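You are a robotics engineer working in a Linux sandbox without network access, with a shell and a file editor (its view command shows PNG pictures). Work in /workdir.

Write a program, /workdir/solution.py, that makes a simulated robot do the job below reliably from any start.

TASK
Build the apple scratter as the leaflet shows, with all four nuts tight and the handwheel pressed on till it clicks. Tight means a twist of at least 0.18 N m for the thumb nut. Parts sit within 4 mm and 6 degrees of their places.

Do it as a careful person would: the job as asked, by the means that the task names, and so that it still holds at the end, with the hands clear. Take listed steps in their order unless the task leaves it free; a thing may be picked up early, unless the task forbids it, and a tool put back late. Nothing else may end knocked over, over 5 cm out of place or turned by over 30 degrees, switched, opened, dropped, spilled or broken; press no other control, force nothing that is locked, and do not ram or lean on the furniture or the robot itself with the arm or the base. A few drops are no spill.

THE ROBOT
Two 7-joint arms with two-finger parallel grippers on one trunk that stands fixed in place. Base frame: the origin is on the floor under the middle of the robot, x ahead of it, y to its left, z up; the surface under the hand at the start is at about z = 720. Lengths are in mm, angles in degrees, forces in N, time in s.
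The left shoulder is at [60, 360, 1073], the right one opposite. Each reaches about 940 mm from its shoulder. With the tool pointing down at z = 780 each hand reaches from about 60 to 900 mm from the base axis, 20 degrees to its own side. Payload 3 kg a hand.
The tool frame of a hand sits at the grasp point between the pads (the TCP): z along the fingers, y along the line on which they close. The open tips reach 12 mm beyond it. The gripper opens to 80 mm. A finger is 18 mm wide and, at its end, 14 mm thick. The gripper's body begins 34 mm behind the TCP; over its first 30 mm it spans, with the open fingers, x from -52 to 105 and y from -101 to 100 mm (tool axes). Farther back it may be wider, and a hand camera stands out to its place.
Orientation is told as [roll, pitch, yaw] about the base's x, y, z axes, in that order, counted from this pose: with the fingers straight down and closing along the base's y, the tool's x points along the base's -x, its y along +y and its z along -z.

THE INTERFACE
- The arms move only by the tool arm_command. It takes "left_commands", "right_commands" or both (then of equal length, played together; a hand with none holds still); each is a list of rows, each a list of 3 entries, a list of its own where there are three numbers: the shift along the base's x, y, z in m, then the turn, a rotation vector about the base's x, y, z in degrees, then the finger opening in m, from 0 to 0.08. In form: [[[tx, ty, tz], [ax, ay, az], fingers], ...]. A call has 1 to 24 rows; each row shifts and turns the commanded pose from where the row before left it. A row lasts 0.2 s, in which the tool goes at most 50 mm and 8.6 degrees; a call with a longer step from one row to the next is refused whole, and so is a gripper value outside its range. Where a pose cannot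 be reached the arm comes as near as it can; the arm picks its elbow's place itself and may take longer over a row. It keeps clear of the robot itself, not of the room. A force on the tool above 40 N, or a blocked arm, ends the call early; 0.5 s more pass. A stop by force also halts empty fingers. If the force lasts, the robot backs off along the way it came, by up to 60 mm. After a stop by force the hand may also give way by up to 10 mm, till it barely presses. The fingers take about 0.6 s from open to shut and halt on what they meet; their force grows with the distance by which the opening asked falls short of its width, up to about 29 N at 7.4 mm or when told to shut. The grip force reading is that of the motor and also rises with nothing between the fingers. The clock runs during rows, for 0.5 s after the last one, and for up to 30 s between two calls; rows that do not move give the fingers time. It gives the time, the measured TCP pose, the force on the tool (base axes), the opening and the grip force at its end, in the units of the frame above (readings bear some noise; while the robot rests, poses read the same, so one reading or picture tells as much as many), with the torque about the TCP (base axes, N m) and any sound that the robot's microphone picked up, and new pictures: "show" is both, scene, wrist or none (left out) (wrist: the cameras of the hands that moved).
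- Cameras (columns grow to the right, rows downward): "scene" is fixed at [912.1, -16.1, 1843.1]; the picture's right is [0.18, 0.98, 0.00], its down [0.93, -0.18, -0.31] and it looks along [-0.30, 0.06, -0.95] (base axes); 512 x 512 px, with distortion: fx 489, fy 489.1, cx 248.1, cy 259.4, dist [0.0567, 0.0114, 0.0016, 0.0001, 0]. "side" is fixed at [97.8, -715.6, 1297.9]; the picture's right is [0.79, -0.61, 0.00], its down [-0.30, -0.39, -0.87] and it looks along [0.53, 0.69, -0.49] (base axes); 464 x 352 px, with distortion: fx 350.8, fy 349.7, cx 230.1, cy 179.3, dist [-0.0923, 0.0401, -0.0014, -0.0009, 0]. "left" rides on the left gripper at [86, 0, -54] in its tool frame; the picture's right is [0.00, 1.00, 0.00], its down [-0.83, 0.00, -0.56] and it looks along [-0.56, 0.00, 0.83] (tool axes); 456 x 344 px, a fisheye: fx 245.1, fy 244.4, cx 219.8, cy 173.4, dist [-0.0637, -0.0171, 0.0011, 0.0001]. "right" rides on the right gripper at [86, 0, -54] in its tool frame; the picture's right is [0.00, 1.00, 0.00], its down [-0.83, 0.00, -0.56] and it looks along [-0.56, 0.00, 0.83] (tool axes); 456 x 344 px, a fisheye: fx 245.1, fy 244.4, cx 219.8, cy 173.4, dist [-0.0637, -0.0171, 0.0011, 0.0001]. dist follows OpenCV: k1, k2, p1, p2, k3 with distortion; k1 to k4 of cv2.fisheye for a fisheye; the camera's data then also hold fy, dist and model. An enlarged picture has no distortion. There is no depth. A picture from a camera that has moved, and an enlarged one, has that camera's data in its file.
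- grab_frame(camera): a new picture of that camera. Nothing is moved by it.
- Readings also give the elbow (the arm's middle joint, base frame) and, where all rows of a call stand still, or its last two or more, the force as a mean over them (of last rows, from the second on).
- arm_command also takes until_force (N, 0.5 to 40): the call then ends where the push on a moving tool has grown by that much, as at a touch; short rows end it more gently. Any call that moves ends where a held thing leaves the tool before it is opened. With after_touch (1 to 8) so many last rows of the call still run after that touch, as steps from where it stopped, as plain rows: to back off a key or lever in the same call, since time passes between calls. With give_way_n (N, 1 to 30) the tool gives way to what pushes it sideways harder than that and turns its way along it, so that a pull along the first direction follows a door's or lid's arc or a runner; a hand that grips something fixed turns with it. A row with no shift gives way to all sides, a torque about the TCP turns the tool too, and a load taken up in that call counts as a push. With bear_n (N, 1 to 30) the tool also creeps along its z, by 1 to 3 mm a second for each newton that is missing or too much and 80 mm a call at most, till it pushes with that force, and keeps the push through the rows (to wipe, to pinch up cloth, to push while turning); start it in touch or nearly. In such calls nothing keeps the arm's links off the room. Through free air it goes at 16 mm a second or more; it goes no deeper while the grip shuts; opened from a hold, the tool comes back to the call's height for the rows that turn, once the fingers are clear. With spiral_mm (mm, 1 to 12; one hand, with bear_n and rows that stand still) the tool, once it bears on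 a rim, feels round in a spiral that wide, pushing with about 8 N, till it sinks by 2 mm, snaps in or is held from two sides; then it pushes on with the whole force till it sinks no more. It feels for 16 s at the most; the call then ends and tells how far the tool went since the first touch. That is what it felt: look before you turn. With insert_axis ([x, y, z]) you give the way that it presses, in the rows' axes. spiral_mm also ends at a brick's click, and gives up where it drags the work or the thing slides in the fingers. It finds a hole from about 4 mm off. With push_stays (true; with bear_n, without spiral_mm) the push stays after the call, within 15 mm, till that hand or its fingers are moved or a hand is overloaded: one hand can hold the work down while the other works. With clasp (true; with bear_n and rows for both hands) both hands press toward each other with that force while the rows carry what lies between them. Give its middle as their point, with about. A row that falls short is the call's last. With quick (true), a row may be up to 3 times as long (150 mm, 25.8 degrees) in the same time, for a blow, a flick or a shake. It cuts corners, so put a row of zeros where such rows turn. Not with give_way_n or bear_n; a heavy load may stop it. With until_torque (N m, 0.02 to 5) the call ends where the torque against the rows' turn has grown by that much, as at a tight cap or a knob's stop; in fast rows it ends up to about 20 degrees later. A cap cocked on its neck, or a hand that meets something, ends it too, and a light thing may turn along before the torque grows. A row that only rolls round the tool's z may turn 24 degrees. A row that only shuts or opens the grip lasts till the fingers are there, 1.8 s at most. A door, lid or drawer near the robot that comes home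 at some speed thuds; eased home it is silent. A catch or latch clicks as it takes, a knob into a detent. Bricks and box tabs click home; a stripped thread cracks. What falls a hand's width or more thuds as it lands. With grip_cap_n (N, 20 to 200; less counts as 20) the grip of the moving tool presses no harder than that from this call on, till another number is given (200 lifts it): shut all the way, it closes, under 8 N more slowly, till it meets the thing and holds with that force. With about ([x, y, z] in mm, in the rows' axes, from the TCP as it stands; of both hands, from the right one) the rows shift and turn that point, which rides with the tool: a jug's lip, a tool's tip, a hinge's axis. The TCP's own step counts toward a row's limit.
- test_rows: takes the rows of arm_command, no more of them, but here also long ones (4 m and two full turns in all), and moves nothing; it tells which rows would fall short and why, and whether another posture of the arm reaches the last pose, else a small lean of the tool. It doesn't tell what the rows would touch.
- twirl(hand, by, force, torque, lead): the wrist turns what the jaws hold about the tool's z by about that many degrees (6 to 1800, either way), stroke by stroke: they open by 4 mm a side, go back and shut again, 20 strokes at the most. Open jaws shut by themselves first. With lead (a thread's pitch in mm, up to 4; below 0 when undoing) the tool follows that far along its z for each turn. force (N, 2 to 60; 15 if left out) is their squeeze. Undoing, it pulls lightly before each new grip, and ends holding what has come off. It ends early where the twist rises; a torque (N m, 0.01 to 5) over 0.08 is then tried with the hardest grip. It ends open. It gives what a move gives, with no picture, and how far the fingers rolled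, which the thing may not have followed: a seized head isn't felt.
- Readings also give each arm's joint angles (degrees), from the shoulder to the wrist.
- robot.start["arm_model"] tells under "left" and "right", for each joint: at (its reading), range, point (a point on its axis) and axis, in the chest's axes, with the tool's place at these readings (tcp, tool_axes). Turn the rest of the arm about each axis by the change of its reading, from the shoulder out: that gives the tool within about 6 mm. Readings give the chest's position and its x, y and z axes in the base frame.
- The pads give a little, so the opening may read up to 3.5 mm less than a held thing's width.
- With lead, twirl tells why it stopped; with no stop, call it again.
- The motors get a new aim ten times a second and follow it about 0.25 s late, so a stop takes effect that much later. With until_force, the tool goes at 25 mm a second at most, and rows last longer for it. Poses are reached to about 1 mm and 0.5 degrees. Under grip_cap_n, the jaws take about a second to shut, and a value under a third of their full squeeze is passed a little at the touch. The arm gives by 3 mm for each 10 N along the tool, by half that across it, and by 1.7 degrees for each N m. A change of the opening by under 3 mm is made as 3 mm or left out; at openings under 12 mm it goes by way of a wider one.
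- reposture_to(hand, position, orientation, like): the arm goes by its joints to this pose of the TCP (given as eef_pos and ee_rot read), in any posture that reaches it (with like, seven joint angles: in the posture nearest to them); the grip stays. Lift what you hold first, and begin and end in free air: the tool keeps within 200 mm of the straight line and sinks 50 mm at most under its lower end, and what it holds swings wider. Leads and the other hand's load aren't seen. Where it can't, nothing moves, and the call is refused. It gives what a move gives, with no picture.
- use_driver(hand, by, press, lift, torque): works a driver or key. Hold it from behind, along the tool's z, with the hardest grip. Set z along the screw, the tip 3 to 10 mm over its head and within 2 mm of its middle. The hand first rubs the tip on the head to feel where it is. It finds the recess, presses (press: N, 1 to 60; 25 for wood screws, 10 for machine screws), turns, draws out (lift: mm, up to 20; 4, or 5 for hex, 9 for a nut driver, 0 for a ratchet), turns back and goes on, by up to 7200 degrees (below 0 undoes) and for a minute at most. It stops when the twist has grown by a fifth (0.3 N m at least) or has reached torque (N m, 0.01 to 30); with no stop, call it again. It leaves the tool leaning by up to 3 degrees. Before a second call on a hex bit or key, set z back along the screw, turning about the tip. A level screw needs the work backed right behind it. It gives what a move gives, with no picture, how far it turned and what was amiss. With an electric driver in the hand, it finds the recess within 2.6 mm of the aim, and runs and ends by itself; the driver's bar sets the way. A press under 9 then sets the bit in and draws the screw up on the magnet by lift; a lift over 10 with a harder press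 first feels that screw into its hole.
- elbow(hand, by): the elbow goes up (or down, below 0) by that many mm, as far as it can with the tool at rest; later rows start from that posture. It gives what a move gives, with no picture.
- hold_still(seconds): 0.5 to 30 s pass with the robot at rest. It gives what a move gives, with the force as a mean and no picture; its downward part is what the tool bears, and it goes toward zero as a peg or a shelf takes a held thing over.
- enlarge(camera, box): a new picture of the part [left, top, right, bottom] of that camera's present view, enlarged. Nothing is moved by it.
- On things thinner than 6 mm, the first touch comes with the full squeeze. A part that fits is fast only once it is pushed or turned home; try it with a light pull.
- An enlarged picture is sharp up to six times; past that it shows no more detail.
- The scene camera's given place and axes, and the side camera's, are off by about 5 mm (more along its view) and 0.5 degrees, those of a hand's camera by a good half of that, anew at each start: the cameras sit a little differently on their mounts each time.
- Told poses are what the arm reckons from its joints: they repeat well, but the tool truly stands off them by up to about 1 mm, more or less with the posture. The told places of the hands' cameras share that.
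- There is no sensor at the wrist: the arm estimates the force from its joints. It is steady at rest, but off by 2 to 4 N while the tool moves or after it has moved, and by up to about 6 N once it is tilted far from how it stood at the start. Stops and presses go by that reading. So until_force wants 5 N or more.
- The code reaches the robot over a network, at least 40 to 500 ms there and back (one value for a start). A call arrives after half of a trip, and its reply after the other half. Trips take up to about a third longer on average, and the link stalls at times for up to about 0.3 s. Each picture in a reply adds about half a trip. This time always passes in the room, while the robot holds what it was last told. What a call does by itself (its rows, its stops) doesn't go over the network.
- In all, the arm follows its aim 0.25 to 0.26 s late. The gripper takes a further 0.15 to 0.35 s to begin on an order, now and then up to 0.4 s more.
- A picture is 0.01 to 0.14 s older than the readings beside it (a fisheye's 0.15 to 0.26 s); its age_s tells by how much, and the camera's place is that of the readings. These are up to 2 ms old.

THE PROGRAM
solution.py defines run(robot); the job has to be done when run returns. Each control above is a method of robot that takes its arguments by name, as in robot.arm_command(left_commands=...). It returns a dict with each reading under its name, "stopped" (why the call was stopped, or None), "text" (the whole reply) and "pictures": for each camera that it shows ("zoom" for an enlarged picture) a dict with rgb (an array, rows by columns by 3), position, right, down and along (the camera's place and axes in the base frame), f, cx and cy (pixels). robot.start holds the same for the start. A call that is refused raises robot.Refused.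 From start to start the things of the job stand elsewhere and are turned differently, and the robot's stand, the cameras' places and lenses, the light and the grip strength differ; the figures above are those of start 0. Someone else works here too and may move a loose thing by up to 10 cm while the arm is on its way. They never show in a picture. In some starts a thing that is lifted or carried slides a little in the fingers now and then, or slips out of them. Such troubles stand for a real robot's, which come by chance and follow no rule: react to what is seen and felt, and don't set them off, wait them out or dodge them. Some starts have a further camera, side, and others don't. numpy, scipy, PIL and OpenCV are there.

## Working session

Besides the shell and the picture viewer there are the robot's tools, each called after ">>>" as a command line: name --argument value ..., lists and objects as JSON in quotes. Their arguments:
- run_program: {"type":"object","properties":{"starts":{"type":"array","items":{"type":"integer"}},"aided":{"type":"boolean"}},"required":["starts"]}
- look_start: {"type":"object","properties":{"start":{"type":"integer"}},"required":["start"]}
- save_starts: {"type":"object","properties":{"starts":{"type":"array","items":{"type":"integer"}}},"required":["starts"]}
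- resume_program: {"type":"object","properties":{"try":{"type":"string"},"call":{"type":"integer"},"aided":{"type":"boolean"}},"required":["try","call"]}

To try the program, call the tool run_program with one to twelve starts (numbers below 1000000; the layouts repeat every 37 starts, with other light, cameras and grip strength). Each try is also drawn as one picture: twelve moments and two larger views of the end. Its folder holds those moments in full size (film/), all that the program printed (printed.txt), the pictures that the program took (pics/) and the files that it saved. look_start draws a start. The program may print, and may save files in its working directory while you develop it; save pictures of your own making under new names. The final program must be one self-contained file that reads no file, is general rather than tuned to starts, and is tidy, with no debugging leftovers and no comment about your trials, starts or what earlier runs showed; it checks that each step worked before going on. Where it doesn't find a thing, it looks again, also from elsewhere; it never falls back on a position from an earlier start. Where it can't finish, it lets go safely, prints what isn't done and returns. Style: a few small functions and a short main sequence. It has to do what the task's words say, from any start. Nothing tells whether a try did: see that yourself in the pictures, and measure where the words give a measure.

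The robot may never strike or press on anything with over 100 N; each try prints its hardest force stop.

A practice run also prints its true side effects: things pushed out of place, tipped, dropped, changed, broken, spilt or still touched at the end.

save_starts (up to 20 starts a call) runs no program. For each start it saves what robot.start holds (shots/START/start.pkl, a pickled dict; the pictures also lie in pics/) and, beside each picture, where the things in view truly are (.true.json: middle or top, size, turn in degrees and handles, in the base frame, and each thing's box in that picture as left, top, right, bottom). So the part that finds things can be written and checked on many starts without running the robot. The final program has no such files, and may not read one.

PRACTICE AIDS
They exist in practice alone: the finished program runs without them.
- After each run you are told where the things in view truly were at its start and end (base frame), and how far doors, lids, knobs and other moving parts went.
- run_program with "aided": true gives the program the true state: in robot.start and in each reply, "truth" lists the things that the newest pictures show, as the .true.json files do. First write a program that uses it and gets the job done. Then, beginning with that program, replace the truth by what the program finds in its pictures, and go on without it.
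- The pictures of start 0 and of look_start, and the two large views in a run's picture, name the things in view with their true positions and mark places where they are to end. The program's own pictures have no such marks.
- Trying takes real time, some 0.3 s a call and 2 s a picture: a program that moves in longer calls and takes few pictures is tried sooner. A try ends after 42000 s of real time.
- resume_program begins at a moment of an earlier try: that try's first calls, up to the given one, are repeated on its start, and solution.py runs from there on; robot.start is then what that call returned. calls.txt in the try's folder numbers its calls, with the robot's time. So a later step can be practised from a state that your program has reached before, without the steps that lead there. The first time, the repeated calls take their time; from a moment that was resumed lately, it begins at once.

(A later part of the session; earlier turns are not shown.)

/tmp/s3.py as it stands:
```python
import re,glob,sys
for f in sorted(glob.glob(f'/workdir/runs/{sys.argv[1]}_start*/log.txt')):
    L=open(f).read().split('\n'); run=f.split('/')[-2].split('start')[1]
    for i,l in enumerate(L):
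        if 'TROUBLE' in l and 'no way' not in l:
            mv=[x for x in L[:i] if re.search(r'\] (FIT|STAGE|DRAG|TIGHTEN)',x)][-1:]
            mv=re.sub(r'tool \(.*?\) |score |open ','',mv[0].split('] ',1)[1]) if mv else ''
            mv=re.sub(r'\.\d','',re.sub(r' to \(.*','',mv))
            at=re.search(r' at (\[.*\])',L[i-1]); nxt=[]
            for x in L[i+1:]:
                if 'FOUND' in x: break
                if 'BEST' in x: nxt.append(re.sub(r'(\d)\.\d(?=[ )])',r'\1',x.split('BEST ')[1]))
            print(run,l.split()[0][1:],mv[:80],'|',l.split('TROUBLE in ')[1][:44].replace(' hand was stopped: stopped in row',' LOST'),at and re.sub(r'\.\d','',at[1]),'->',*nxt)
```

>>> run_program --starts '[112,113,114,115,116,117,118,119,120,121,122,123]'

```text
start 112: the program ran to its end; ended at 3484 s after 1426 calls; force stops 0; side effects: none; picture: runs/030_start112/film.png
truly, at the start (base frame, mm): scratter base middle [550.0, 0.0, 801.0], turned -78.0 degrees; pulp dish middle [655.0, 433.0, 735.0], turned -121.0 degrees; oak cheek middle [555.0, 153.0, 770.0], turned -93.0 degrees; top rail middle [546.0, -150.0, 731.0], turned -90.0 degrees; bronze bush middle [355.0, -71.0, 733.0], turned -122.0 degrees; oak cheek middle [575.0, 206.0, 770.0], turned 92.0 degrees; top rail middle [628.0, -227.0, 731.0], turned -94.0 degrees; bronze bush middle [486.0, -286.0, 733.0], turned -120.0 degrees; breast board middle [550.0, 300.0, 768.0], turned 0.0 degrees; breast board middle [550.0, 260.0, 768.0], turned 0.0 degrees; studded drum middle [741.0, 209.0, 758.0], turned 180.0 degrees; green hopper middle [525.0, -425.0, 751.0], turned 89.0 degrees; thumb nut middle [721.0, -57.0, 731.0], turned -161.0 degrees; thumb nut middle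 [849.0, 239.0, 731.0], turned -64.0 degrees; thumb nut middle [589.0, -292.0, 731.0], turned -79.0 degrees; thumb nut middle [794.0, -47.0, 731.0], turned -93.0 degrees
truly, at the end (base frame, mm): scratter base middle [550.0, -1.0, 801.0], turned -79.0 degrees; pulp dish middle [551.0, -1.0, 750.0], turned 101.0 degrees; oak cheek middle [562.0, -60.0, 790.0], turned -79.0 degrees; top rail middle [539.0, 58.0, 851.0], turned 101.0 degrees; bronze bush middle [562.0, -60.0, 827.0], turned -79.0 degrees; oak cheek middle [539.0, 58.0, 790.0], turned 101.0 degrees; top rail middle [562.0, -60.0, 851.0], turned 101.0 degrees; bronze bush middle [539.0, 58.0, 827.0], turned -79.0 degrees; breast board middle [514.0, -9.0, 820.0], turned -79.0 degrees; breast board middle [588.0, 6.0, 820.0], turned -79.0 degrees; studded drum middle [554.0, -18.0, 833.0], turned -169.0 degrees; green hopper middle [550.0, -1.0, 893.0], turned 102.0 degrees; thumb nut middle [460.0, 42.0, 881.0], turned 128.0 degrees; thumb nut middle [483.0, -75.0, 881.0], turned -55.0 degrees; thumb nut middle [617.0, 74.0, 881.0], turned -26.0 degrees; thumb nut middle [640.0, -44.0, 881.0], turned -166.0 degrees
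Trouble: the left hand was stopped: stopped in row 8 (left hand): the held thing left the tool; the commanded pose is now the measured one
Trouble: the right hand was stopped: stopped in row 12 (right hand): the held thing left the tool; the commanded pose is now the measured one
Trouble: the nut is not where it was
Trouble: the fingers missed the rail
Trouble: the right hand was stopped: stopped in row 18 (right hand): the held thing left the tool; the commanded pose is now the measured one
Trouble: the left hand was stopped: stopped in row 16 (left hand): the held thing left the tool; the commanded pose is now the measured one
Trouble: the nut is not where it was
The scratter is built.

start 113: the program ran to its end; ended at 2326 s after 1005 calls; force stops 0; side effects: none; picture: runs/030_start113/film.png
truly, at the start (base frame, mm): scratter base middle [517.0, 21.0, 801.0], turned -95.0 degrees; pulp dish middle [468.0, 455.0, 735.0], turned -83.0 degrees; oak cheek middle [559.0, 154.0, 770.0], turned -90.0 degrees; top rail middle [568.0, -203.0, 731.0], turned -64.0 degrees; bronze bush middle [492.0, -286.0, 733.0], turned -104.0 degrees; oak cheek middle [575.0, 200.0, 770.0], turned 88.0 degrees; top rail middle [370.0, -251.0, 731.0], turned 165.0 degrees; bronze bush middle [523.0, -108.0, 733.0], turned -20.0 degrees; breast board middle [550.0, 300.0, 768.0], turned 0.0 degrees; breast board middle [550.0, 260.0, 768.0], turned 0.0 degrees; studded drum middle [741.0, 209.0, 758.0], turned 180.0 degrees; green hopper middle [613.0, -434.0, 751.0], turned -12.0 degrees; thumb nut middle [718.0, -159.0, 731.0], turned 180.0 degrees; thumb nut middle [659.0, 289.0, 731.0], turned 56.0 degrees; thumb nut middle [736.0, 13.0, 731.0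], turned -16.0 degrees; thumb nut middle [754.0, -71.0, 731.0], turned 29.0 degrees
truly, at the end (base frame, mm): scratter base middle [516.0, 25.0, 801.0], turned -99.0 degrees; pulp dish middle [517.0, 24.0, 750.0], turned 81.0 degrees; oak cheek middle [527.0, 84.0, 790.0], turned 81.0 degrees; top rail middle [507.0, -35.0, 851.0], turned 80.0 degrees; bronze bush middle [506.0, -34.0, 827.0], turned 80.0 degrees; oak cheek middle [506.0, -34.0, 790.0], turned -99.0 degrees; top rail middle [526.0, 84.0, 851.0], turned -100.0 degrees; bronze bush middle [527.0, 85.0, 827.0], turned -99.0 degrees; breast board middle [479.0, 31.0, 820.0], turned -100.0 degrees; breast board middle [553.0, 19.0, 820.0], turned -100.0 degrees; studded drum middle [513.0, 8.0, 833.0], turned 170.0 degrees; green hopper middle [517.0, 25.0, 893.0], turned 80.0 degrees; thumb nut middle [585.0, -48.0, 881.0], turned -93.0 degrees; thumb nut middle [447.0, 97.0, 881.0], turned 29.0 degrees; thumb nut middle [427.0, -22.0, 881.0], turned -3.0 degrees; thumb nut middle [605.0, 71.0, 881.0], turned 150.0 degrees
Trouble: the bush has turned in the fingers
Trouble: the fingers missed the bush
The scratter is built.

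start 114: the program ran to its end; ended at 2459 s after 979 calls; force stops 0; side effects: none; picture: runs/030_start114/film.png
truly, at the start (base frame, mm): scratter base middle [621.0, 11.0, 801.0], turned -92.0 degrees; pulp dish middle [540.0, 424.0, 735.0], turned -109.0 degrees; oak cheek middle [611.0, 141.0, 770.0], turned -90.0 degrees; top rail middle [711.0, -124.0, 731.0], turned -96.0 degrees; bronze bush middle [427.0, -306.0, 733.0], turned -82.0 degrees; oak cheek middle [611.0, 201.0, 770.0], turned 86.0 degrees; top rail middle [601.0, -179.0, 731.0], turned -88.0 degrees; bronze bush middle [445.0, 29.0, 733.0], turned 105.0 degrees; breast board middle [600.0, 300.0, 768.0], turned 0.0 degrees; breast board middle [600.0, 260.0, 768.0], turned 0.0 degrees; studded drum middle [791.0, 209.0, 758.0], turned 180.0 degrees; green hopper middle [611.0, -373.0, 751.0], turned -83.0 degrees; thumb nut middle [847.0, -44.0, 731.0], turned -20.0 degrees; thumb nut middle [829.0, 31.0, 731.0], turned -49.0 degrees; thumb nut middle [793.0, -69.0, 731.0], turned -105.0 degrees; thumb nut middle [607.0, -251.0, 731.0], turned 137.0 degrees
truly, at the end (base frame, mm): scratter base middle [621.0, 19.0, 801.0], turned -91.0 degrees; pulp dish middle [621.0, 19.0, 750.0], turned 89.0 degrees; oak cheek middle [622.0, 79.0, 790.0], turned 89.0 degrees; top rail middle [621.0, -40.0, 851.0], turned 89.0 degrees; bronze bush middle [621.0, -41.0, 827.0], turned -91.0 degrees; oak cheek middle [621.0, -41.0, 790.0], turned -91.0 degrees; top rail middle [623.0, 79.0, 851.0], turned -91.0 degrees; bronze bush middle [622.0, 80.0, 827.0], turned 89.0 degrees; breast board middle [583.0, 19.0, 820.0], turned -91.0 degrees; breast board middle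 [660.0, 19.0, 820.0], turned -91.0 degrees; studded drum middle [621.0, 2.0, 833.0], turned 179.0 degrees; green hopper middle [622.0, 20.0, 893.0], turned -91.0 degrees; thumb nut middle [541.0, -40.0, 881.0], turned 142.0 degrees; thumb nut middle [702.0, 78.0, 881.0], turned 71.0 degrees; thumb nut middle [542.0, 80.0, 881.0], turned -168.0 degrees; thumb nut middle [701.0, -42.0, 881.0], turned -120.0 degrees
The scratter is built.

start 115: the program ran to its end; ended at 2409 s after 1098 calls; force stops 0; side effects: none; picture: runs/030_start115/film.png
truly, at the start (base frame, mm): scratter base middle [632.0, 49.0, 801.0], turned -92.0 degrees; pulp dish middle [502.0, 472.0, 735.0], turned 122.0 degrees; oak cheek middle [538.0, 188.0, 770.0], turned -93.0 degrees; top rail middle [624.0, -121.0, 731.0], turned -60.0 degrees; bronze bush middle [784.0, -352.0, 733.0], turned 145.0 degrees; oak cheek middle [573.0, 251.0, 770.0], turned 81.0 degrees; top rail middle [376.0, 60.0, 731.0], turned -48.0 degrees; bronze bush middle [482.0, -308.0, 733.0], turned 69.0 degrees; breast board middle [600.0, 350.0, 768.0], turned 0.0 degrees; breast board middle [600.0, 310.0, 768.0], turned 0.0 degrees; studded drum middle [791.0, 259.0, 758.0], turned 180.0 degrees; green hopper middle [654.0, -301.0, 751.0], turned -2.0 degrees; thumb nut middle [833.0, -97.0, 731.0], turned -113.0 degrees; thumb nut middle [707.0, 259.0, 731.0], turned 69.0 degrees; thumb nut middle [826.0, -9.0, 731.0], turned -155.0 degrees; thumb nut middle [792.0, 66.0, 731.0], turned 15.0 degrees
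truly, at the end (base frame, mm): scratter base middle [631.0, 50.0, 801.0], turned -93.0 degrees; pulp dish middle [632.0, 49.0, 750.0], turned 88.0 degrees; oak cheek middle [634.0, 110.0, 790.0], turned 88.0 degrees; top rail middle [628.0, -9.0, 851.0], turned -92.0 degrees; bronze bush middle [628.0, -9.0, 827.0], turned -93.0 degrees; oak cheek middle [628.0, -9.0, 790.0], turned -92.0 degrees; top rail middle [634.0, 111.0, 851.0], turned 87.0 degrees; bronze bush middle [634.0, 111.0, 827.0], turned 88.0 degrees; breast board middle [593.0, 52.0, 820.0], turned -93.0 degrees; breast board middle [669.0, 49.0, 820.0], turned -93.0 degrees; studded drum middle [631.0, 34.0, 833.0], turned 177.0 degrees; green hopper middle [631.0, 51.0, 893.0], turned 87.0 degrees; thumb nut middle [554.0, 114.0, 881.0], turned 83.0 degrees; thumb nut middle [713.0, 106.0, 881.0], turned -73.0 degrees; thumb nut middle [708.0, -13.0, 881.0], turned 1.0 degrees; thumb nut middle [548.0, -6.0, 881.0], turned 86.0 degrees
Trouble: the left hand was stopped: stopped in row 10 (left hand): the held thing left the tool; the commanded pose is now the measured one
Trouble: the board has slid too far in the fingers
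The scratter is built.

start 116: the program ran to its end; ended at 3464 s after 1318 calls; force stops 0; side effects: none; picture: runs/030_start116/film.png
truly, at the start (base frame, mm): scratter base middle [616.0, 113.0, 801.0], turned -99.0 degrees; pulp dish middle [587.0, 562.0, 735.0], turned 24.0 degrees; oak cheek middle [632.0, 247.0, 770.0], turned -83.0 degrees; top rail middle [415.0, -243.0, 731.0], turned 53.0 degrees; bronze bush middle [454.0, 55.0, 733.0], turned 47.0 degrees; oak cheek middle [617.0, 307.0, 770.0], turned 85.0 degrees; top rail middle [576.0, -106.0, 731.0], turned -79.0 degrees; bronze bush middle [787.0, 8.0, 733.0], turned 14.0 degrees; breast board middle [600.0, 400.0, 768.0], turned 0.0 degrees; breast board middle [600.0, 360.0, 768.0], turned 0.0 degrees; studded drum middle [791.0, 309.0, 758.0], turned 180.0 degrees; green hopper middle [624.0, -274.0, 751.0], turned -7.0 degrees; thumb nut middle [760.0, -65.0, 731.0], turned -65.0 degrees; thumb nut middle [848.0, 174.0, 731.0], turned -126.0 degrees; thumb nut middle [617.0, -42.0, 731.0], turned 49.0 degrees; thumb nut middle [865.0, -53.0, 731.0], turned 64.0 degrees
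truly, at the end (base frame, mm): scratter base middle [614.0, 113.0, 801.0], turned -101.0 degrees; pulp dish middle [614.0, 112.0, 750.0], turned -101.0 degrees; oak cheek middle [625.0, 171.0, 790.0], turned 79.0 degrees; top rail middle [625.0, 171.0, 851.0], turned 79.0 degrees; bronze bush middle [626.0, 172.0, 827.0], turned -101.0 degrees; oak cheek middle [602.0, 54.0, 790.0], turned -101.0 degrees; top rail middle [602.0, 54.0, 851.0], turned -101.0 degrees; bronze bush middle [602.0, 53.0, 827.0], turned -101.0 degrees; breast board middle [577.0, 119.0, 820.0], turned -101.0 degrees; breast board middle [651.0, 105.0, 820.0], turned -101.0 degrees; studded drum middle [610.0, 96.0, 833.0], turned 169.0 degrees; green hopper middle [614.0, 112.0, 893.0], turned 79.0 degrees; thumb nut middle [681.0, 39.0, 881.0], turned -4.0 degrees; thumb nut middle [524.0, 69.0, 881.0], turned -127.0 degrees; thumb nut middle [703.0, 157.0, 881.0], turned 108.0 degrees; thumb nut middle [546.0, 187.0, 881.0], turned 125.0 degrees
Trouble: the right hand was stopped: stopped in row 9 (right hand): the held thing left the tool; the commanded pose is now the measured one
Trouble: the nut is not where it was
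Trouble: the nut is not where it was
Trouble: the right hand was stopped: stopped in row 7 (right hand): the held thing left the tool; the commanded pose is now the measured one
The scratter is built.

start 117: the program ran to its end; ended at 2907 s after 1280 calls; force stops 0; side effects: none; picture: runs/030_start117/film.png
truly, at the start (base frame, mm): scratter base middle [590.0, -46.0, 801.0], turned -87.0 degrees; pulp dish middle [645.0, 421.0, 735.0], turned 141.0 degrees; oak cheek middle [513.0, 86.0, 770.0], turned -89.0 degrees; top rail middle [550.0, -205.0, 731.0], turned -87.0 degrees; bronze bush middle [428.0, -317.0, 733.0], turned -20.0 degrees; oak cheek middle [571.0, 167.0, 770.0], turned 89.0 degrees; top rail middle [791.0, -59.0, 731.0], turned -2.0 degrees; bronze bush middle [444.0, -453.0, 733.0], turned -46.0 degrees; breast board middle [550.0, 250.0, 768.0], turned 0.0 degrees; breast board middle [550.0, 210.0, 768.0], turned 0.0 degrees; studded drum middle [741.0, 159.0, 758.0], turned 180.0 degrees; green hopper middle [585.0, -378.0, 751.0], turned 5.0 degrees; thumb nut middle [807.0, 151.0, 731.0], turned 71.0 degrees; thumb nut middle [642.0, 89.0, 731.0], turned 79.0 degrees; thumb nut middle [770.0, -203.0, 731.0], turned 102.0 degrees; thumb nut middle [399.0, -63.0, 731.0], turned -39.0 degrees
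truly, at the end (base frame, mm): scratter base middle [589.0, -46.0, 801.0], turned -87.0 degrees; pulp dish middle [589.0, -46.0, 750.0], turned 93.0 degrees; oak cheek middle [592.0, -106.0, 790.0], turned -87.0 degrees; top rail middle [592.0, -106.0, 851.0], turned -87.0 degrees; bronze bush middle [592.0, -106.0, 827.0], turned -87.0 degrees; oak cheek middle [585.0, 14.0, 790.0], turned 93.0 degrees; top rail middle [586.0, 14.0, 851.0], turned -87.0 degrees; bronze bush middle [586.0, 15.0, 827.0], turned -87.0 degrees; breast board middle [551.0, -48.0, 820.0], turned -87.0 degrees; breast board middle [627.0, -44.0, 820.0], turned 93.0 degrees; studded drum middle [590.0, -63.0, 833.0], turned -177.0 degrees; green hopper middle [590.0, -46.0, 893.0], turned 93.0 degrees; thumb nut middle [665.0, 19.0, 881.0], turned -98.0 degrees; thumb nut middle [512.0, -110.0, 881.0], turned -35.0 degrees; thumb nut middle [506.0, 10.0, 881.0], turned -6.0 degrees; thumb nut middle [672.0, -101.0, 881.0], turned 153.0 degrees
Trouble: the right hand was stopped: stopped in row 2 (right hand): the held thing left the tool; the commanded pose is now the measured one
Trouble: the hand does not get at the dish
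Trouble: the right hand was stopped: stopped in row 7 (right hand): the held thing left the tool; the commanded pose is now the measured one
Trouble: the left hand was stopped: stopped in row 14 (left hand): the held thing left the tool; the commanded pose is now the measured one
Trouble: the left hand was stopped: stopped in row 6 (left hand): the held thing left the tool; the commanded pose is now the measured one
The scratter is built.

start 118: the program ran to its end; ended at 2567 s after 1026 calls; force stops 0; side effects: none; picture: runs/030_start118/film.png
truly, at the start (base frame, mm): scratter base middle [629.0, 19.0, 801.0], turned -87.0 degrees; pulp dish middle [753.0, 399.0, 735.0], turned 126.0 degrees; oak cheek middle [613.0, 153.0, 770.0], turned -88.0 degrees; top rail middle [439.0, 35.0, 731.0], turned 170.0 degrees; bronze bush middle [463.0, -246.0, 733.0], turned -6.0 degrees; oak cheek middle [638.0, 202.0, 770.0], turned 91.0 degrees; top rail middle [579.0, -193.0, 731.0], turned -6.0 degrees; bronze bush middle [819.0, -34.0, 733.0], turned 168.0 degrees; breast board middle [600.0, 300.0, 768.0], turned 0.0 degrees; breast board middle [600.0, 260.0, 768.0], turned 0.0 degrees; studded drum middle [791.0, 209.0, 758.0], turned 180.0 degrees; green hopper middle [654.0, -443.0, 751.0], turned -170.0 degrees; thumb nut middle [796.0, 40.0, 731.0], turned -12.0 degrees; thumb nut middle [794.0, -91.0, 731.0], turned 17.0 degrees; thumb nut middle [520.0, -126.0, 731.0], turned 99.0 degrees; thumb nut middle [523.0, -352.0, 731.0], turned 161.0 degrees
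truly, at the end (base frame, mm): scratter base middle [624.0, 23.0, 801.0], turned -88.0 degrees; pulp dish middle [625.0, 23.0, 750.0], turned 93.0 degrees; oak cheek middle [622.0, 83.0, 790.0], turned 92.0 degrees; top rail middle [622.0, 83.0, 851.0], turned 92.0 degrees; bronze bush middle [627.0, -37.0, 827.0], turned -88.0 degrees; oak cheek middle [627.0, -37.0, 790.0], turned -88.0 degrees; top rail middle [627.0, -37.0, 851.0], turned -88.0 degrees; bronze bush middle [623.0, 84.0, 827.0], turned 92.0 degrees; breast board middle [586.0, 23.0, 820.0], turned -88.0 degrees; breast board middle [662.0, 25.0, 820.0], turned -88.0 degrees; studded drum middle [626.0, 6.0, 833.0], turned -178.0 degrees; green hopper middle [625.0, 24.0, 893.0], turned -87.0 degrees; thumb nut middle [707.0, -34.0, 881.0], turned -7.0 degrees; thumb nut middle [542.0, 80.0, 881.0], turned 112.0 degrees; thumb nut middle [547.0, -40.0, 881.0], turned 150.0 degrees; thumb nut middle [702.0, 86.0, 881.0], turned -50.0 degrees
Trouble: the left hand was stopped: stopped in row 7 (left hand): the held thing left the tool; the commanded pose is now the measured one
The scratter is built.

start 119: the program ran to its end; ended at 2078 s after 1040 calls; force stops 0; side effects: none; picture: runs/030_start119/film.png
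truly, at the start (base frame, mm): scratter base middle [592.0, -75.0, 801.0], turned -92.0 degrees; pulp dish middle [610.0, 366.0, 735.0], turned -150.0 degrees; oak cheek middle [578.0, 65.0, 770.0], turned -79.0 degrees; top rail middle [357.0, -73.0, 731.0], turned 2.0 degrees; bronze bush middle [717.0, -261.0, 733.0], turned 11.0 degrees; oak cheek middle [589.0, 163.0, 770.0], turned 95.0 degrees; top rail middle [591.0, -257.0, 731.0], turned -90.0 degrees; bronze bush middle [310.0, -294.0, 733.0], turned 19.0 degrees; breast board middle [550.0, 250.0, 768.0], turned 0.0 degrees; breast board middle [550.0, 210.0, 768.0], turned 0.0 degrees; studded drum middle [741.0, 159.0, 758.0], turned 180.0 degrees; green hopper middle [635.0, -419.0, 751.0], turned 150.0 degrees; thumb nut middle [709.0, -206.0, 731.0], turned 135.0 degrees; thumb nut middle [755.0, -93.0, 731.0], turned -15.0 degrees; thumb nut middle [626.0, -211.0, 731.0], turned -9.0 degrees; thumb nut middle [781.0, -251.0, 731.0], turned 54.0 degrees
truly, at the end (base frame, mm): scratter base middle [592.0, -75.0, 801.0], turned -92.0 degrees; pulp dish middle [593.0, -76.0, 750.0], turned 88.0 degrees; oak cheek middle [595.0, -14.0, 790.0], turned 88.0 degrees; top rail middle [357.0, -73.0, 731.0], turned 2.0 degrees; bronze bush middle [595.0, -14.0, 827.0], turned 87.0 degrees; oak cheek middle [589.0, -134.0, 790.0], turned -92.0 degrees; top rail middle [591.0, -257.0, 731.0], turned -90.0 degrees; bronze bush middle [557.0, -425.0, 741.0], turned 150.0 degrees; breast board middle [550.0, 250.0, 768.0], turned 0.0 degrees; breast board middle [550.0, 210.0, 768.0], turned 0.0 degrees; studded drum middle [741.0, 159.0, 758.0], turned 180.0 degrees; green hopper middle [638.0, -420.0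, 751.0], turned 150.0 degrees; thumb nut middle [420.0, -99.0, 731.0], turned -156.0 degrees; thumb nut middle [379.0, 140.0, 731.0], turned 0.0 degrees; thumb nut middle [440.0, -358.0, 731.0], turned 65.0 degrees; thumb nut middle [781.0, -251.0, 731.0], turned 54.0 degrees
Trouble: the right hand was stopped: stopped in row 8 (right hand): the held thing left the tool; the commanded pose is now the measured one
Trouble: the hand does not get at the bush
Trouble: the right hand falls short
Trouble: the hand does not get at the bush
Trouble: the hand does not get at the bush
Trouble: the hand does not get at the bush
Trouble: the hand does not get at the bush
Trouble: the left hand was stopped: stopped in row 6 (left hand): the held thing left the tool; the commanded pose is now the measured one
Trouble: the cheek has slid too far in the fingers
Trouble: no way to take a bush to its place
Trouble: no way to take a bush to its place
Trouble: no way to take a bush to its place
Trouble: no way to take a bush to its place
Trouble: no way to take a bush to its place
Trouble: no way to take a bush to its place
Trouble: no way to take a bush to its place
Trouble: no way to take a bush to its place
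Trouble: no way to take a bush to its place
Trouble: no way to take a bush to its place
Trouble: no way to take a bush to its place
Not done: bush, board, board, drum, rail, rail, hopper, nut, nut, nut, nut, wheel

start 120: the program ran to its end; ended at 3146 s after 1446 calls; force stops 0; side effects: none; picture: runs/030_start120/film.png
truly, at the start (base frame, mm): scratter base middle [577.0, 115.0, 801.0], turned -91.0 degrees; pulp dish middle [383.0, 473.0, 735.0], turned 180.0 degrees; oak cheek middle [593.0, 242.0, 770.0], turned -94.0 degrees; top rail middle [687.0, -31.0, 731.0], turned -105.0 degrees; bronze bush middle [406.0, 187.0, 733.0], turned -85.0 degrees; oak cheek middle [571.0, 294.0, 770.0], turned 94.0 degrees; top rail middle [469.0, -189.0, 731.0], turned -163.0 degrees; bronze bush middle [626.0, -175.0, 733.0], turned -129.0 degrees; breast board middle [550.0, 400.0, 768.0], turned 0.0 degrees; breast board middle [550.0, 360.0, 768.0], turned 0.0 degrees; studded drum middle [741.0, 309.0, 758.0], turned 180.0 degrees; green hopper middle [659.0, -365.0, 751.0], turned 89.0 degrees; thumb nut middle [720.0, -123.0, 731.0], turned 144.0 degrees; thumb nut middle [804.0, 174.0, 731.0], turned -118.0 degrees; thumb nut middle [543.0, -95.0, 731.0], turned 131.0 degrees; thumb nut middle [555.0, -23.0, 731.0], turned 75.0 degrees
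truly, at the end (base frame, mm): scratter base middle [573.0, 117.0, 801.0], turned -91.0 degrees; pulp dish middle [574.0, 116.0, 750.0], turned 89.0 degrees; oak cheek middle [575.0, 176.0, 790.0], turned 89.0 degrees; top rail middle [573.0, 56.0, 851.0], turned 89.0 degrees; bronze bush middle [575.0, 176.0, 827.0], turned -91.0 degrees; oak cheek middle [572.0, 56.0, 790.0], turned -91.0 degrees; top rail middle [575.0, 176.0, 851.0], turned -91.0 degrees; bronze bush middle [573.0, 56.0, 827.0], turned -91.0 degrees; breast board middle [536.0, 116.0, 820.0], turned -91.0 degrees; breast board middle [612.0, 115.0, 820.0], turned -91.0 degrees; studded drum middle [574.0, 99.0, 833.0], turned 179.0 degrees; green hopper middle [574.0, 116.0, 893.0], turned 89.0 degrees; thumb nut middle [494.0, 178.0, 881.0], turned 147.0 degrees; thumb nut middle [652.0, 55.0, 881.0], turned 159.0 degrees; thumb nut middle [492.0, 58.0, 881.0], turned -178.0 degrees; thumb nut middle [654.0, 175.0, 881.0], turned -85.0 degrees
Trouble: the left hand was stopped: stopped in row 7 (left hand): the held thing left the tool; the commanded pose is now the measured one
Trouble: the right hand was stopped: stopped in row 18 (right hand): the held thing left the tool; the commanded pose is now the measured one
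Trouble: the left hand was stopped: stopped in row 8 (left hand): the held thing left the tool; the commanded pose is now the measured one
Trouble: the right hand was stopped: stopped in row 9 (right hand): the held thing left the tool; the commanded pose is now the measured one
Trouble: the left hand was stopped: stopped in row 7 (left hand): the held thing left the tool; the commanded pose is now the measured one
Trouble: the right hand was stopped: stopped in row 14 (right hand): the held thing left the tool; the commanded pose is now the measured one
Trouble: the right hand was stopped: stopped in row 17 (right hand): the held thing left the tool; the commanded pose is now the measured one
The scratter is built.

start 121: the program ran to its end; ended at 2249 s after 1022 calls; force stops 0; side effects: none; picture: runs/030_start121/film.png
truly, at the start (base frame, mm): scratter base middle [561.0, -35.0, 801.0], turned -89.0 degrees; pulp dish middle [454.0, 409.0, 735.0], turned 27.0 degrees; oak cheek middle [594.0, 83.0, 770.0], turned -87.0 degrees; top rail middle [397.0, 31.0, 731.0], turned 167.0 degrees; bronze bush middle [485.0, -163.0, 733.0], turned 136.0 degrees; oak cheek middle [593.0, 157.0, 770.0], turned 85.0 degrees; top rail middle [629.0, -171.0, 731.0], turned -77.0 degrees; bronze bush middle [401.0, -269.0, 733.0], turned -94.0 degrees; breast board middle [550.0, 250.0, 768.0], turned 0.0 degrees; breast board middle [550.0, 210.0, 768.0], turned 0.0 degrees; studded drum middle [741.0, 159.0, 758.0], turned 180.0 degrees; green hopper middle [596.0, -384.0, 751.0], turned 21.0 degrees; thumb nut middle [759.0, -239.0, 731.0], turned -68.0 degrees; thumb nut middle [728.0, -21.0, 731.0], turned -148.0 degrees; thumb nut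 middle [714.0, -96.0, 731.0], turned -121.0 degrees; thumb nut middle [800.0, -25.0, 731.0], turned 113.0 degrees
truly, at the end (base frame, mm): scratter base middle [560.0, -36.0, 801.0], turned -89.0 degrees; pulp dish middle [561.0, -37.0, 750.0], turned -89.0 degrees; oak cheek middle [560.0, 24.0, 790.0], turned 91.0 degrees; top rail middle [560.0, 23.0, 851.0], turned 91.0 degrees; bronze bush middle [562.0, -96.0, 827.0], turned 91.0 degrees; oak cheek middle [562.0, -95.0, 790.0], turned -89.0 degrees; top rail middle [562.0, -95.0, 851.0], turned 91.0 degrees; bronze bush middle [561.0, 24.0, 827.0], turned -89.0 degrees; breast board middle [523.0, -37.0, 820.0], turned -89.0 degrees; breast board middle [599.0, -35.0, 820.0], turned 91.0 degrees; studded drum middle [561.0, -53.0, 833.0], turned 0.0 degrees; green hopper middle [561.0, -36.0, 893.0], turned 91.0 degrees; thumb nut middle [641.0, -94.0, 881.0], turned 39.0 degrees; thumb nut middle [479.0, 23.0, 881.0], turned -64.0 degrees; thumb nut middle [639.0, 26.0, 881.0], turned 7.0 degrees; thumb nut middle [481.0, -97.0, 881.0], turned -133.0 degrees
Trouble: the fingers missed the nut
The scratter is built.

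start 122: the program ran to its end; ended at 2368 s after 963 calls; force stops 0; side effects: none; picture: runs/030_start122/film.png
truly, at the start (base frame, mm): scratter base middle [512.0, 4.0, 801.0], turned 77.0 degrees; pulp dish middle [549.0, 411.0, 735.0], turned 20.0 degrees; oak cheek middle [605.0, 147.0, 770.0], turned -93.0 degrees; top rail middle [615.0, -137.0, 731.0], turned -92.0 degrees; bronze bush middle [456.0, -371.0, 733.0], turned 160.0 degrees; oak cheek middle [598.0, 211.0, 770.0], turned 83.0 degrees; top rail middle [685.0, -201.0, 731.0], turned -78.0 degrees; bronze bush middle [380.0, -215.0, 733.0], turned 21.0 degrees; breast board middle [600.0, 300.0, 768.0], turned 0.0 degrees; breast board middle [600.0, 260.0, 768.0], turned 0.0 degrees; studded drum middle [791.0, 209.0, 758.0], turned 180.0 degrees; green hopper middle [623.0, -370.0, 751.0], turned 18.0 degrees; thumb nut middle [719.0, 20.0, 731.0], turned 146.0 degrees; thumb nut middle [771.0, -11.0, 731.0], turned 3.0 degrees; thumb nut middle [753.0, -101.0, 731.0], turned -144.0 degrees; thumb nut middle [810.0, -121.0, 731.0], turned 122.0 degrees
truly, at the end (base frame, mm): scratter base middle [507.0, 3.0, 801.0], turned 74.0 degrees; pulp dish middle [508.0, 3.0, 750.0], turned -106.0 degrees; oak cheek middle [490.0, -54.0, 790.0], turned -107.0 degrees; top rail middle [525.0, 61.0, 851.0], turned 73.0 degrees; bronze bush middle [525.0, 62.0, 827.0], turned 73.0 degrees; oak cheek middle [525.0, 61.0, 790.0], turned 73.0 degrees; top rail middle [491.0, -54.0, 851.0], turned 74.0 degrees; bronze bush middle [490.0, -54.0, 827.0], turned 73.0 degrees; breast board middle [471.0, 15.0, 820.0], turned -107.0 degrees; breast board middle [544.0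, -6.0, 820.0], turned -107.0 degrees; studded drum middle [513.0, 20.0, 833.0], turned 164.0 degrees; green hopper middle [509.0, 4.0, 893.0], turned 74.0 degrees; thumb nut middle [414.0, -32.0, 881.0], turned 171.0 degrees; thumb nut middle [448.0, 83.0, 881.0], turned 53.0 degrees; thumb nut middle [601.0, 38.0, 881.0], turned -45.0 degrees; thumb nut middle [567.0, -77.0, 881.0], turned -169.0 degrees
The scratter is built.

start 123: the program ran to its end; ended at 2973 s after 1220 calls; force stops 0; side effects: none; picture: runs/030_start123/film.png
truly, at the start (base frame, mm): scratter base middle [609.0, -42.0, 801.0], turned -85.0 degrees; pulp dish middle [605.0, 367.0, 735.0], turned 130.0 degrees; oak cheek middle [561.0, 86.0, 770.0], turned -84.0 degrees; top rail middle [725.0, -188.0, 731.0], turned -98.0 degrees; bronze bush middle [464.0, -401.0, 733.0], turned -2.0 degrees; oak cheek middle [632.0, 149.0, 770.0], turned 93.0 degrees; top rail middle [451.0, -235.0, 731.0], turned -33.0 degrees; bronze bush middle [550.0, -394.0, 733.0], turned 125.0 degrees; breast board middle [600.0, 250.0, 768.0], turned 0.0 degrees; breast board middle [600.0, 210.0, 768.0], turned 0.0 degrees; studded drum middle [791.0, 159.0, 758.0], turned 180.0 degrees; green hopper middle [691.0, -420.0, 751.0], turned 10.0 degrees; thumb nut middle [784.0, -120.0, 731.0], turned 71.0 degrees; thumb nut middle [590.0, -183.0, 731.0], turned -69.0 degrees; thumb nut middle [671.0, -269.0, 731.0], turned 115.0 degrees; thumb nut middle [792.0, -279.0, 731.0], turned 88.0 degrees
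truly, at the end (base frame, mm): scratter base middle [602.0, -43.0, 801.0], turned -88.0 degrees; pulp dish middle [603.0, -44.0, 750.0], turned 92.0 degrees; oak cheek middle [604.0, -104.0, 790.0], turned -88.0 degrees; top rail middle [605.0, -104.0, 851.0], turned 92.0 degrees; bronze bush middle [601.0, 17.0, 827.0], turned 92.0 degrees; oak cheek middle [600.0, 16.0, 790.0], turned 92.0 degrees; top rail middle [600.0, 16.0, 851.0], turned -88.0 degrees; bronze bush middle [604.0, -104.0, 827.0], turned 92.0 degrees; breast board middle [564.0, -46.0, 820.0], turned -88.0 degrees; breast board middle [640.0, -43.0, 820.0], turned 92.0 degrees; studded drum middle [603.0, -61.0, 833.0], turned -178.0 degrees; green hopper middle [603.0, -44.0, 893.0], turned 92.0 degrees; thumb nut middle [520.0, 14.0, 881.0], turned -1.0 degrees; thumb nut middle [524.0, -106.0, 881.0], turned -169.0 degrees; thumb nut middle [680.0, 19.0, 881.0], turned 20.0 degrees; thumb nut middle [684.0, -100.0, 881.0], turned -167.0 degrees
Trouble: the right hand was stopped: stopped in row 10 (right hand): the held thing left the tool; the commanded pose is now the measured one
Trouble: the nut is not where it was
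Trouble: the nut is not on its rod
Trouble: the right hand was stopped: stopped in row 5 (right hand): the held thing left the tool; the commanded pose is now the measured one
The scratter is built.
```

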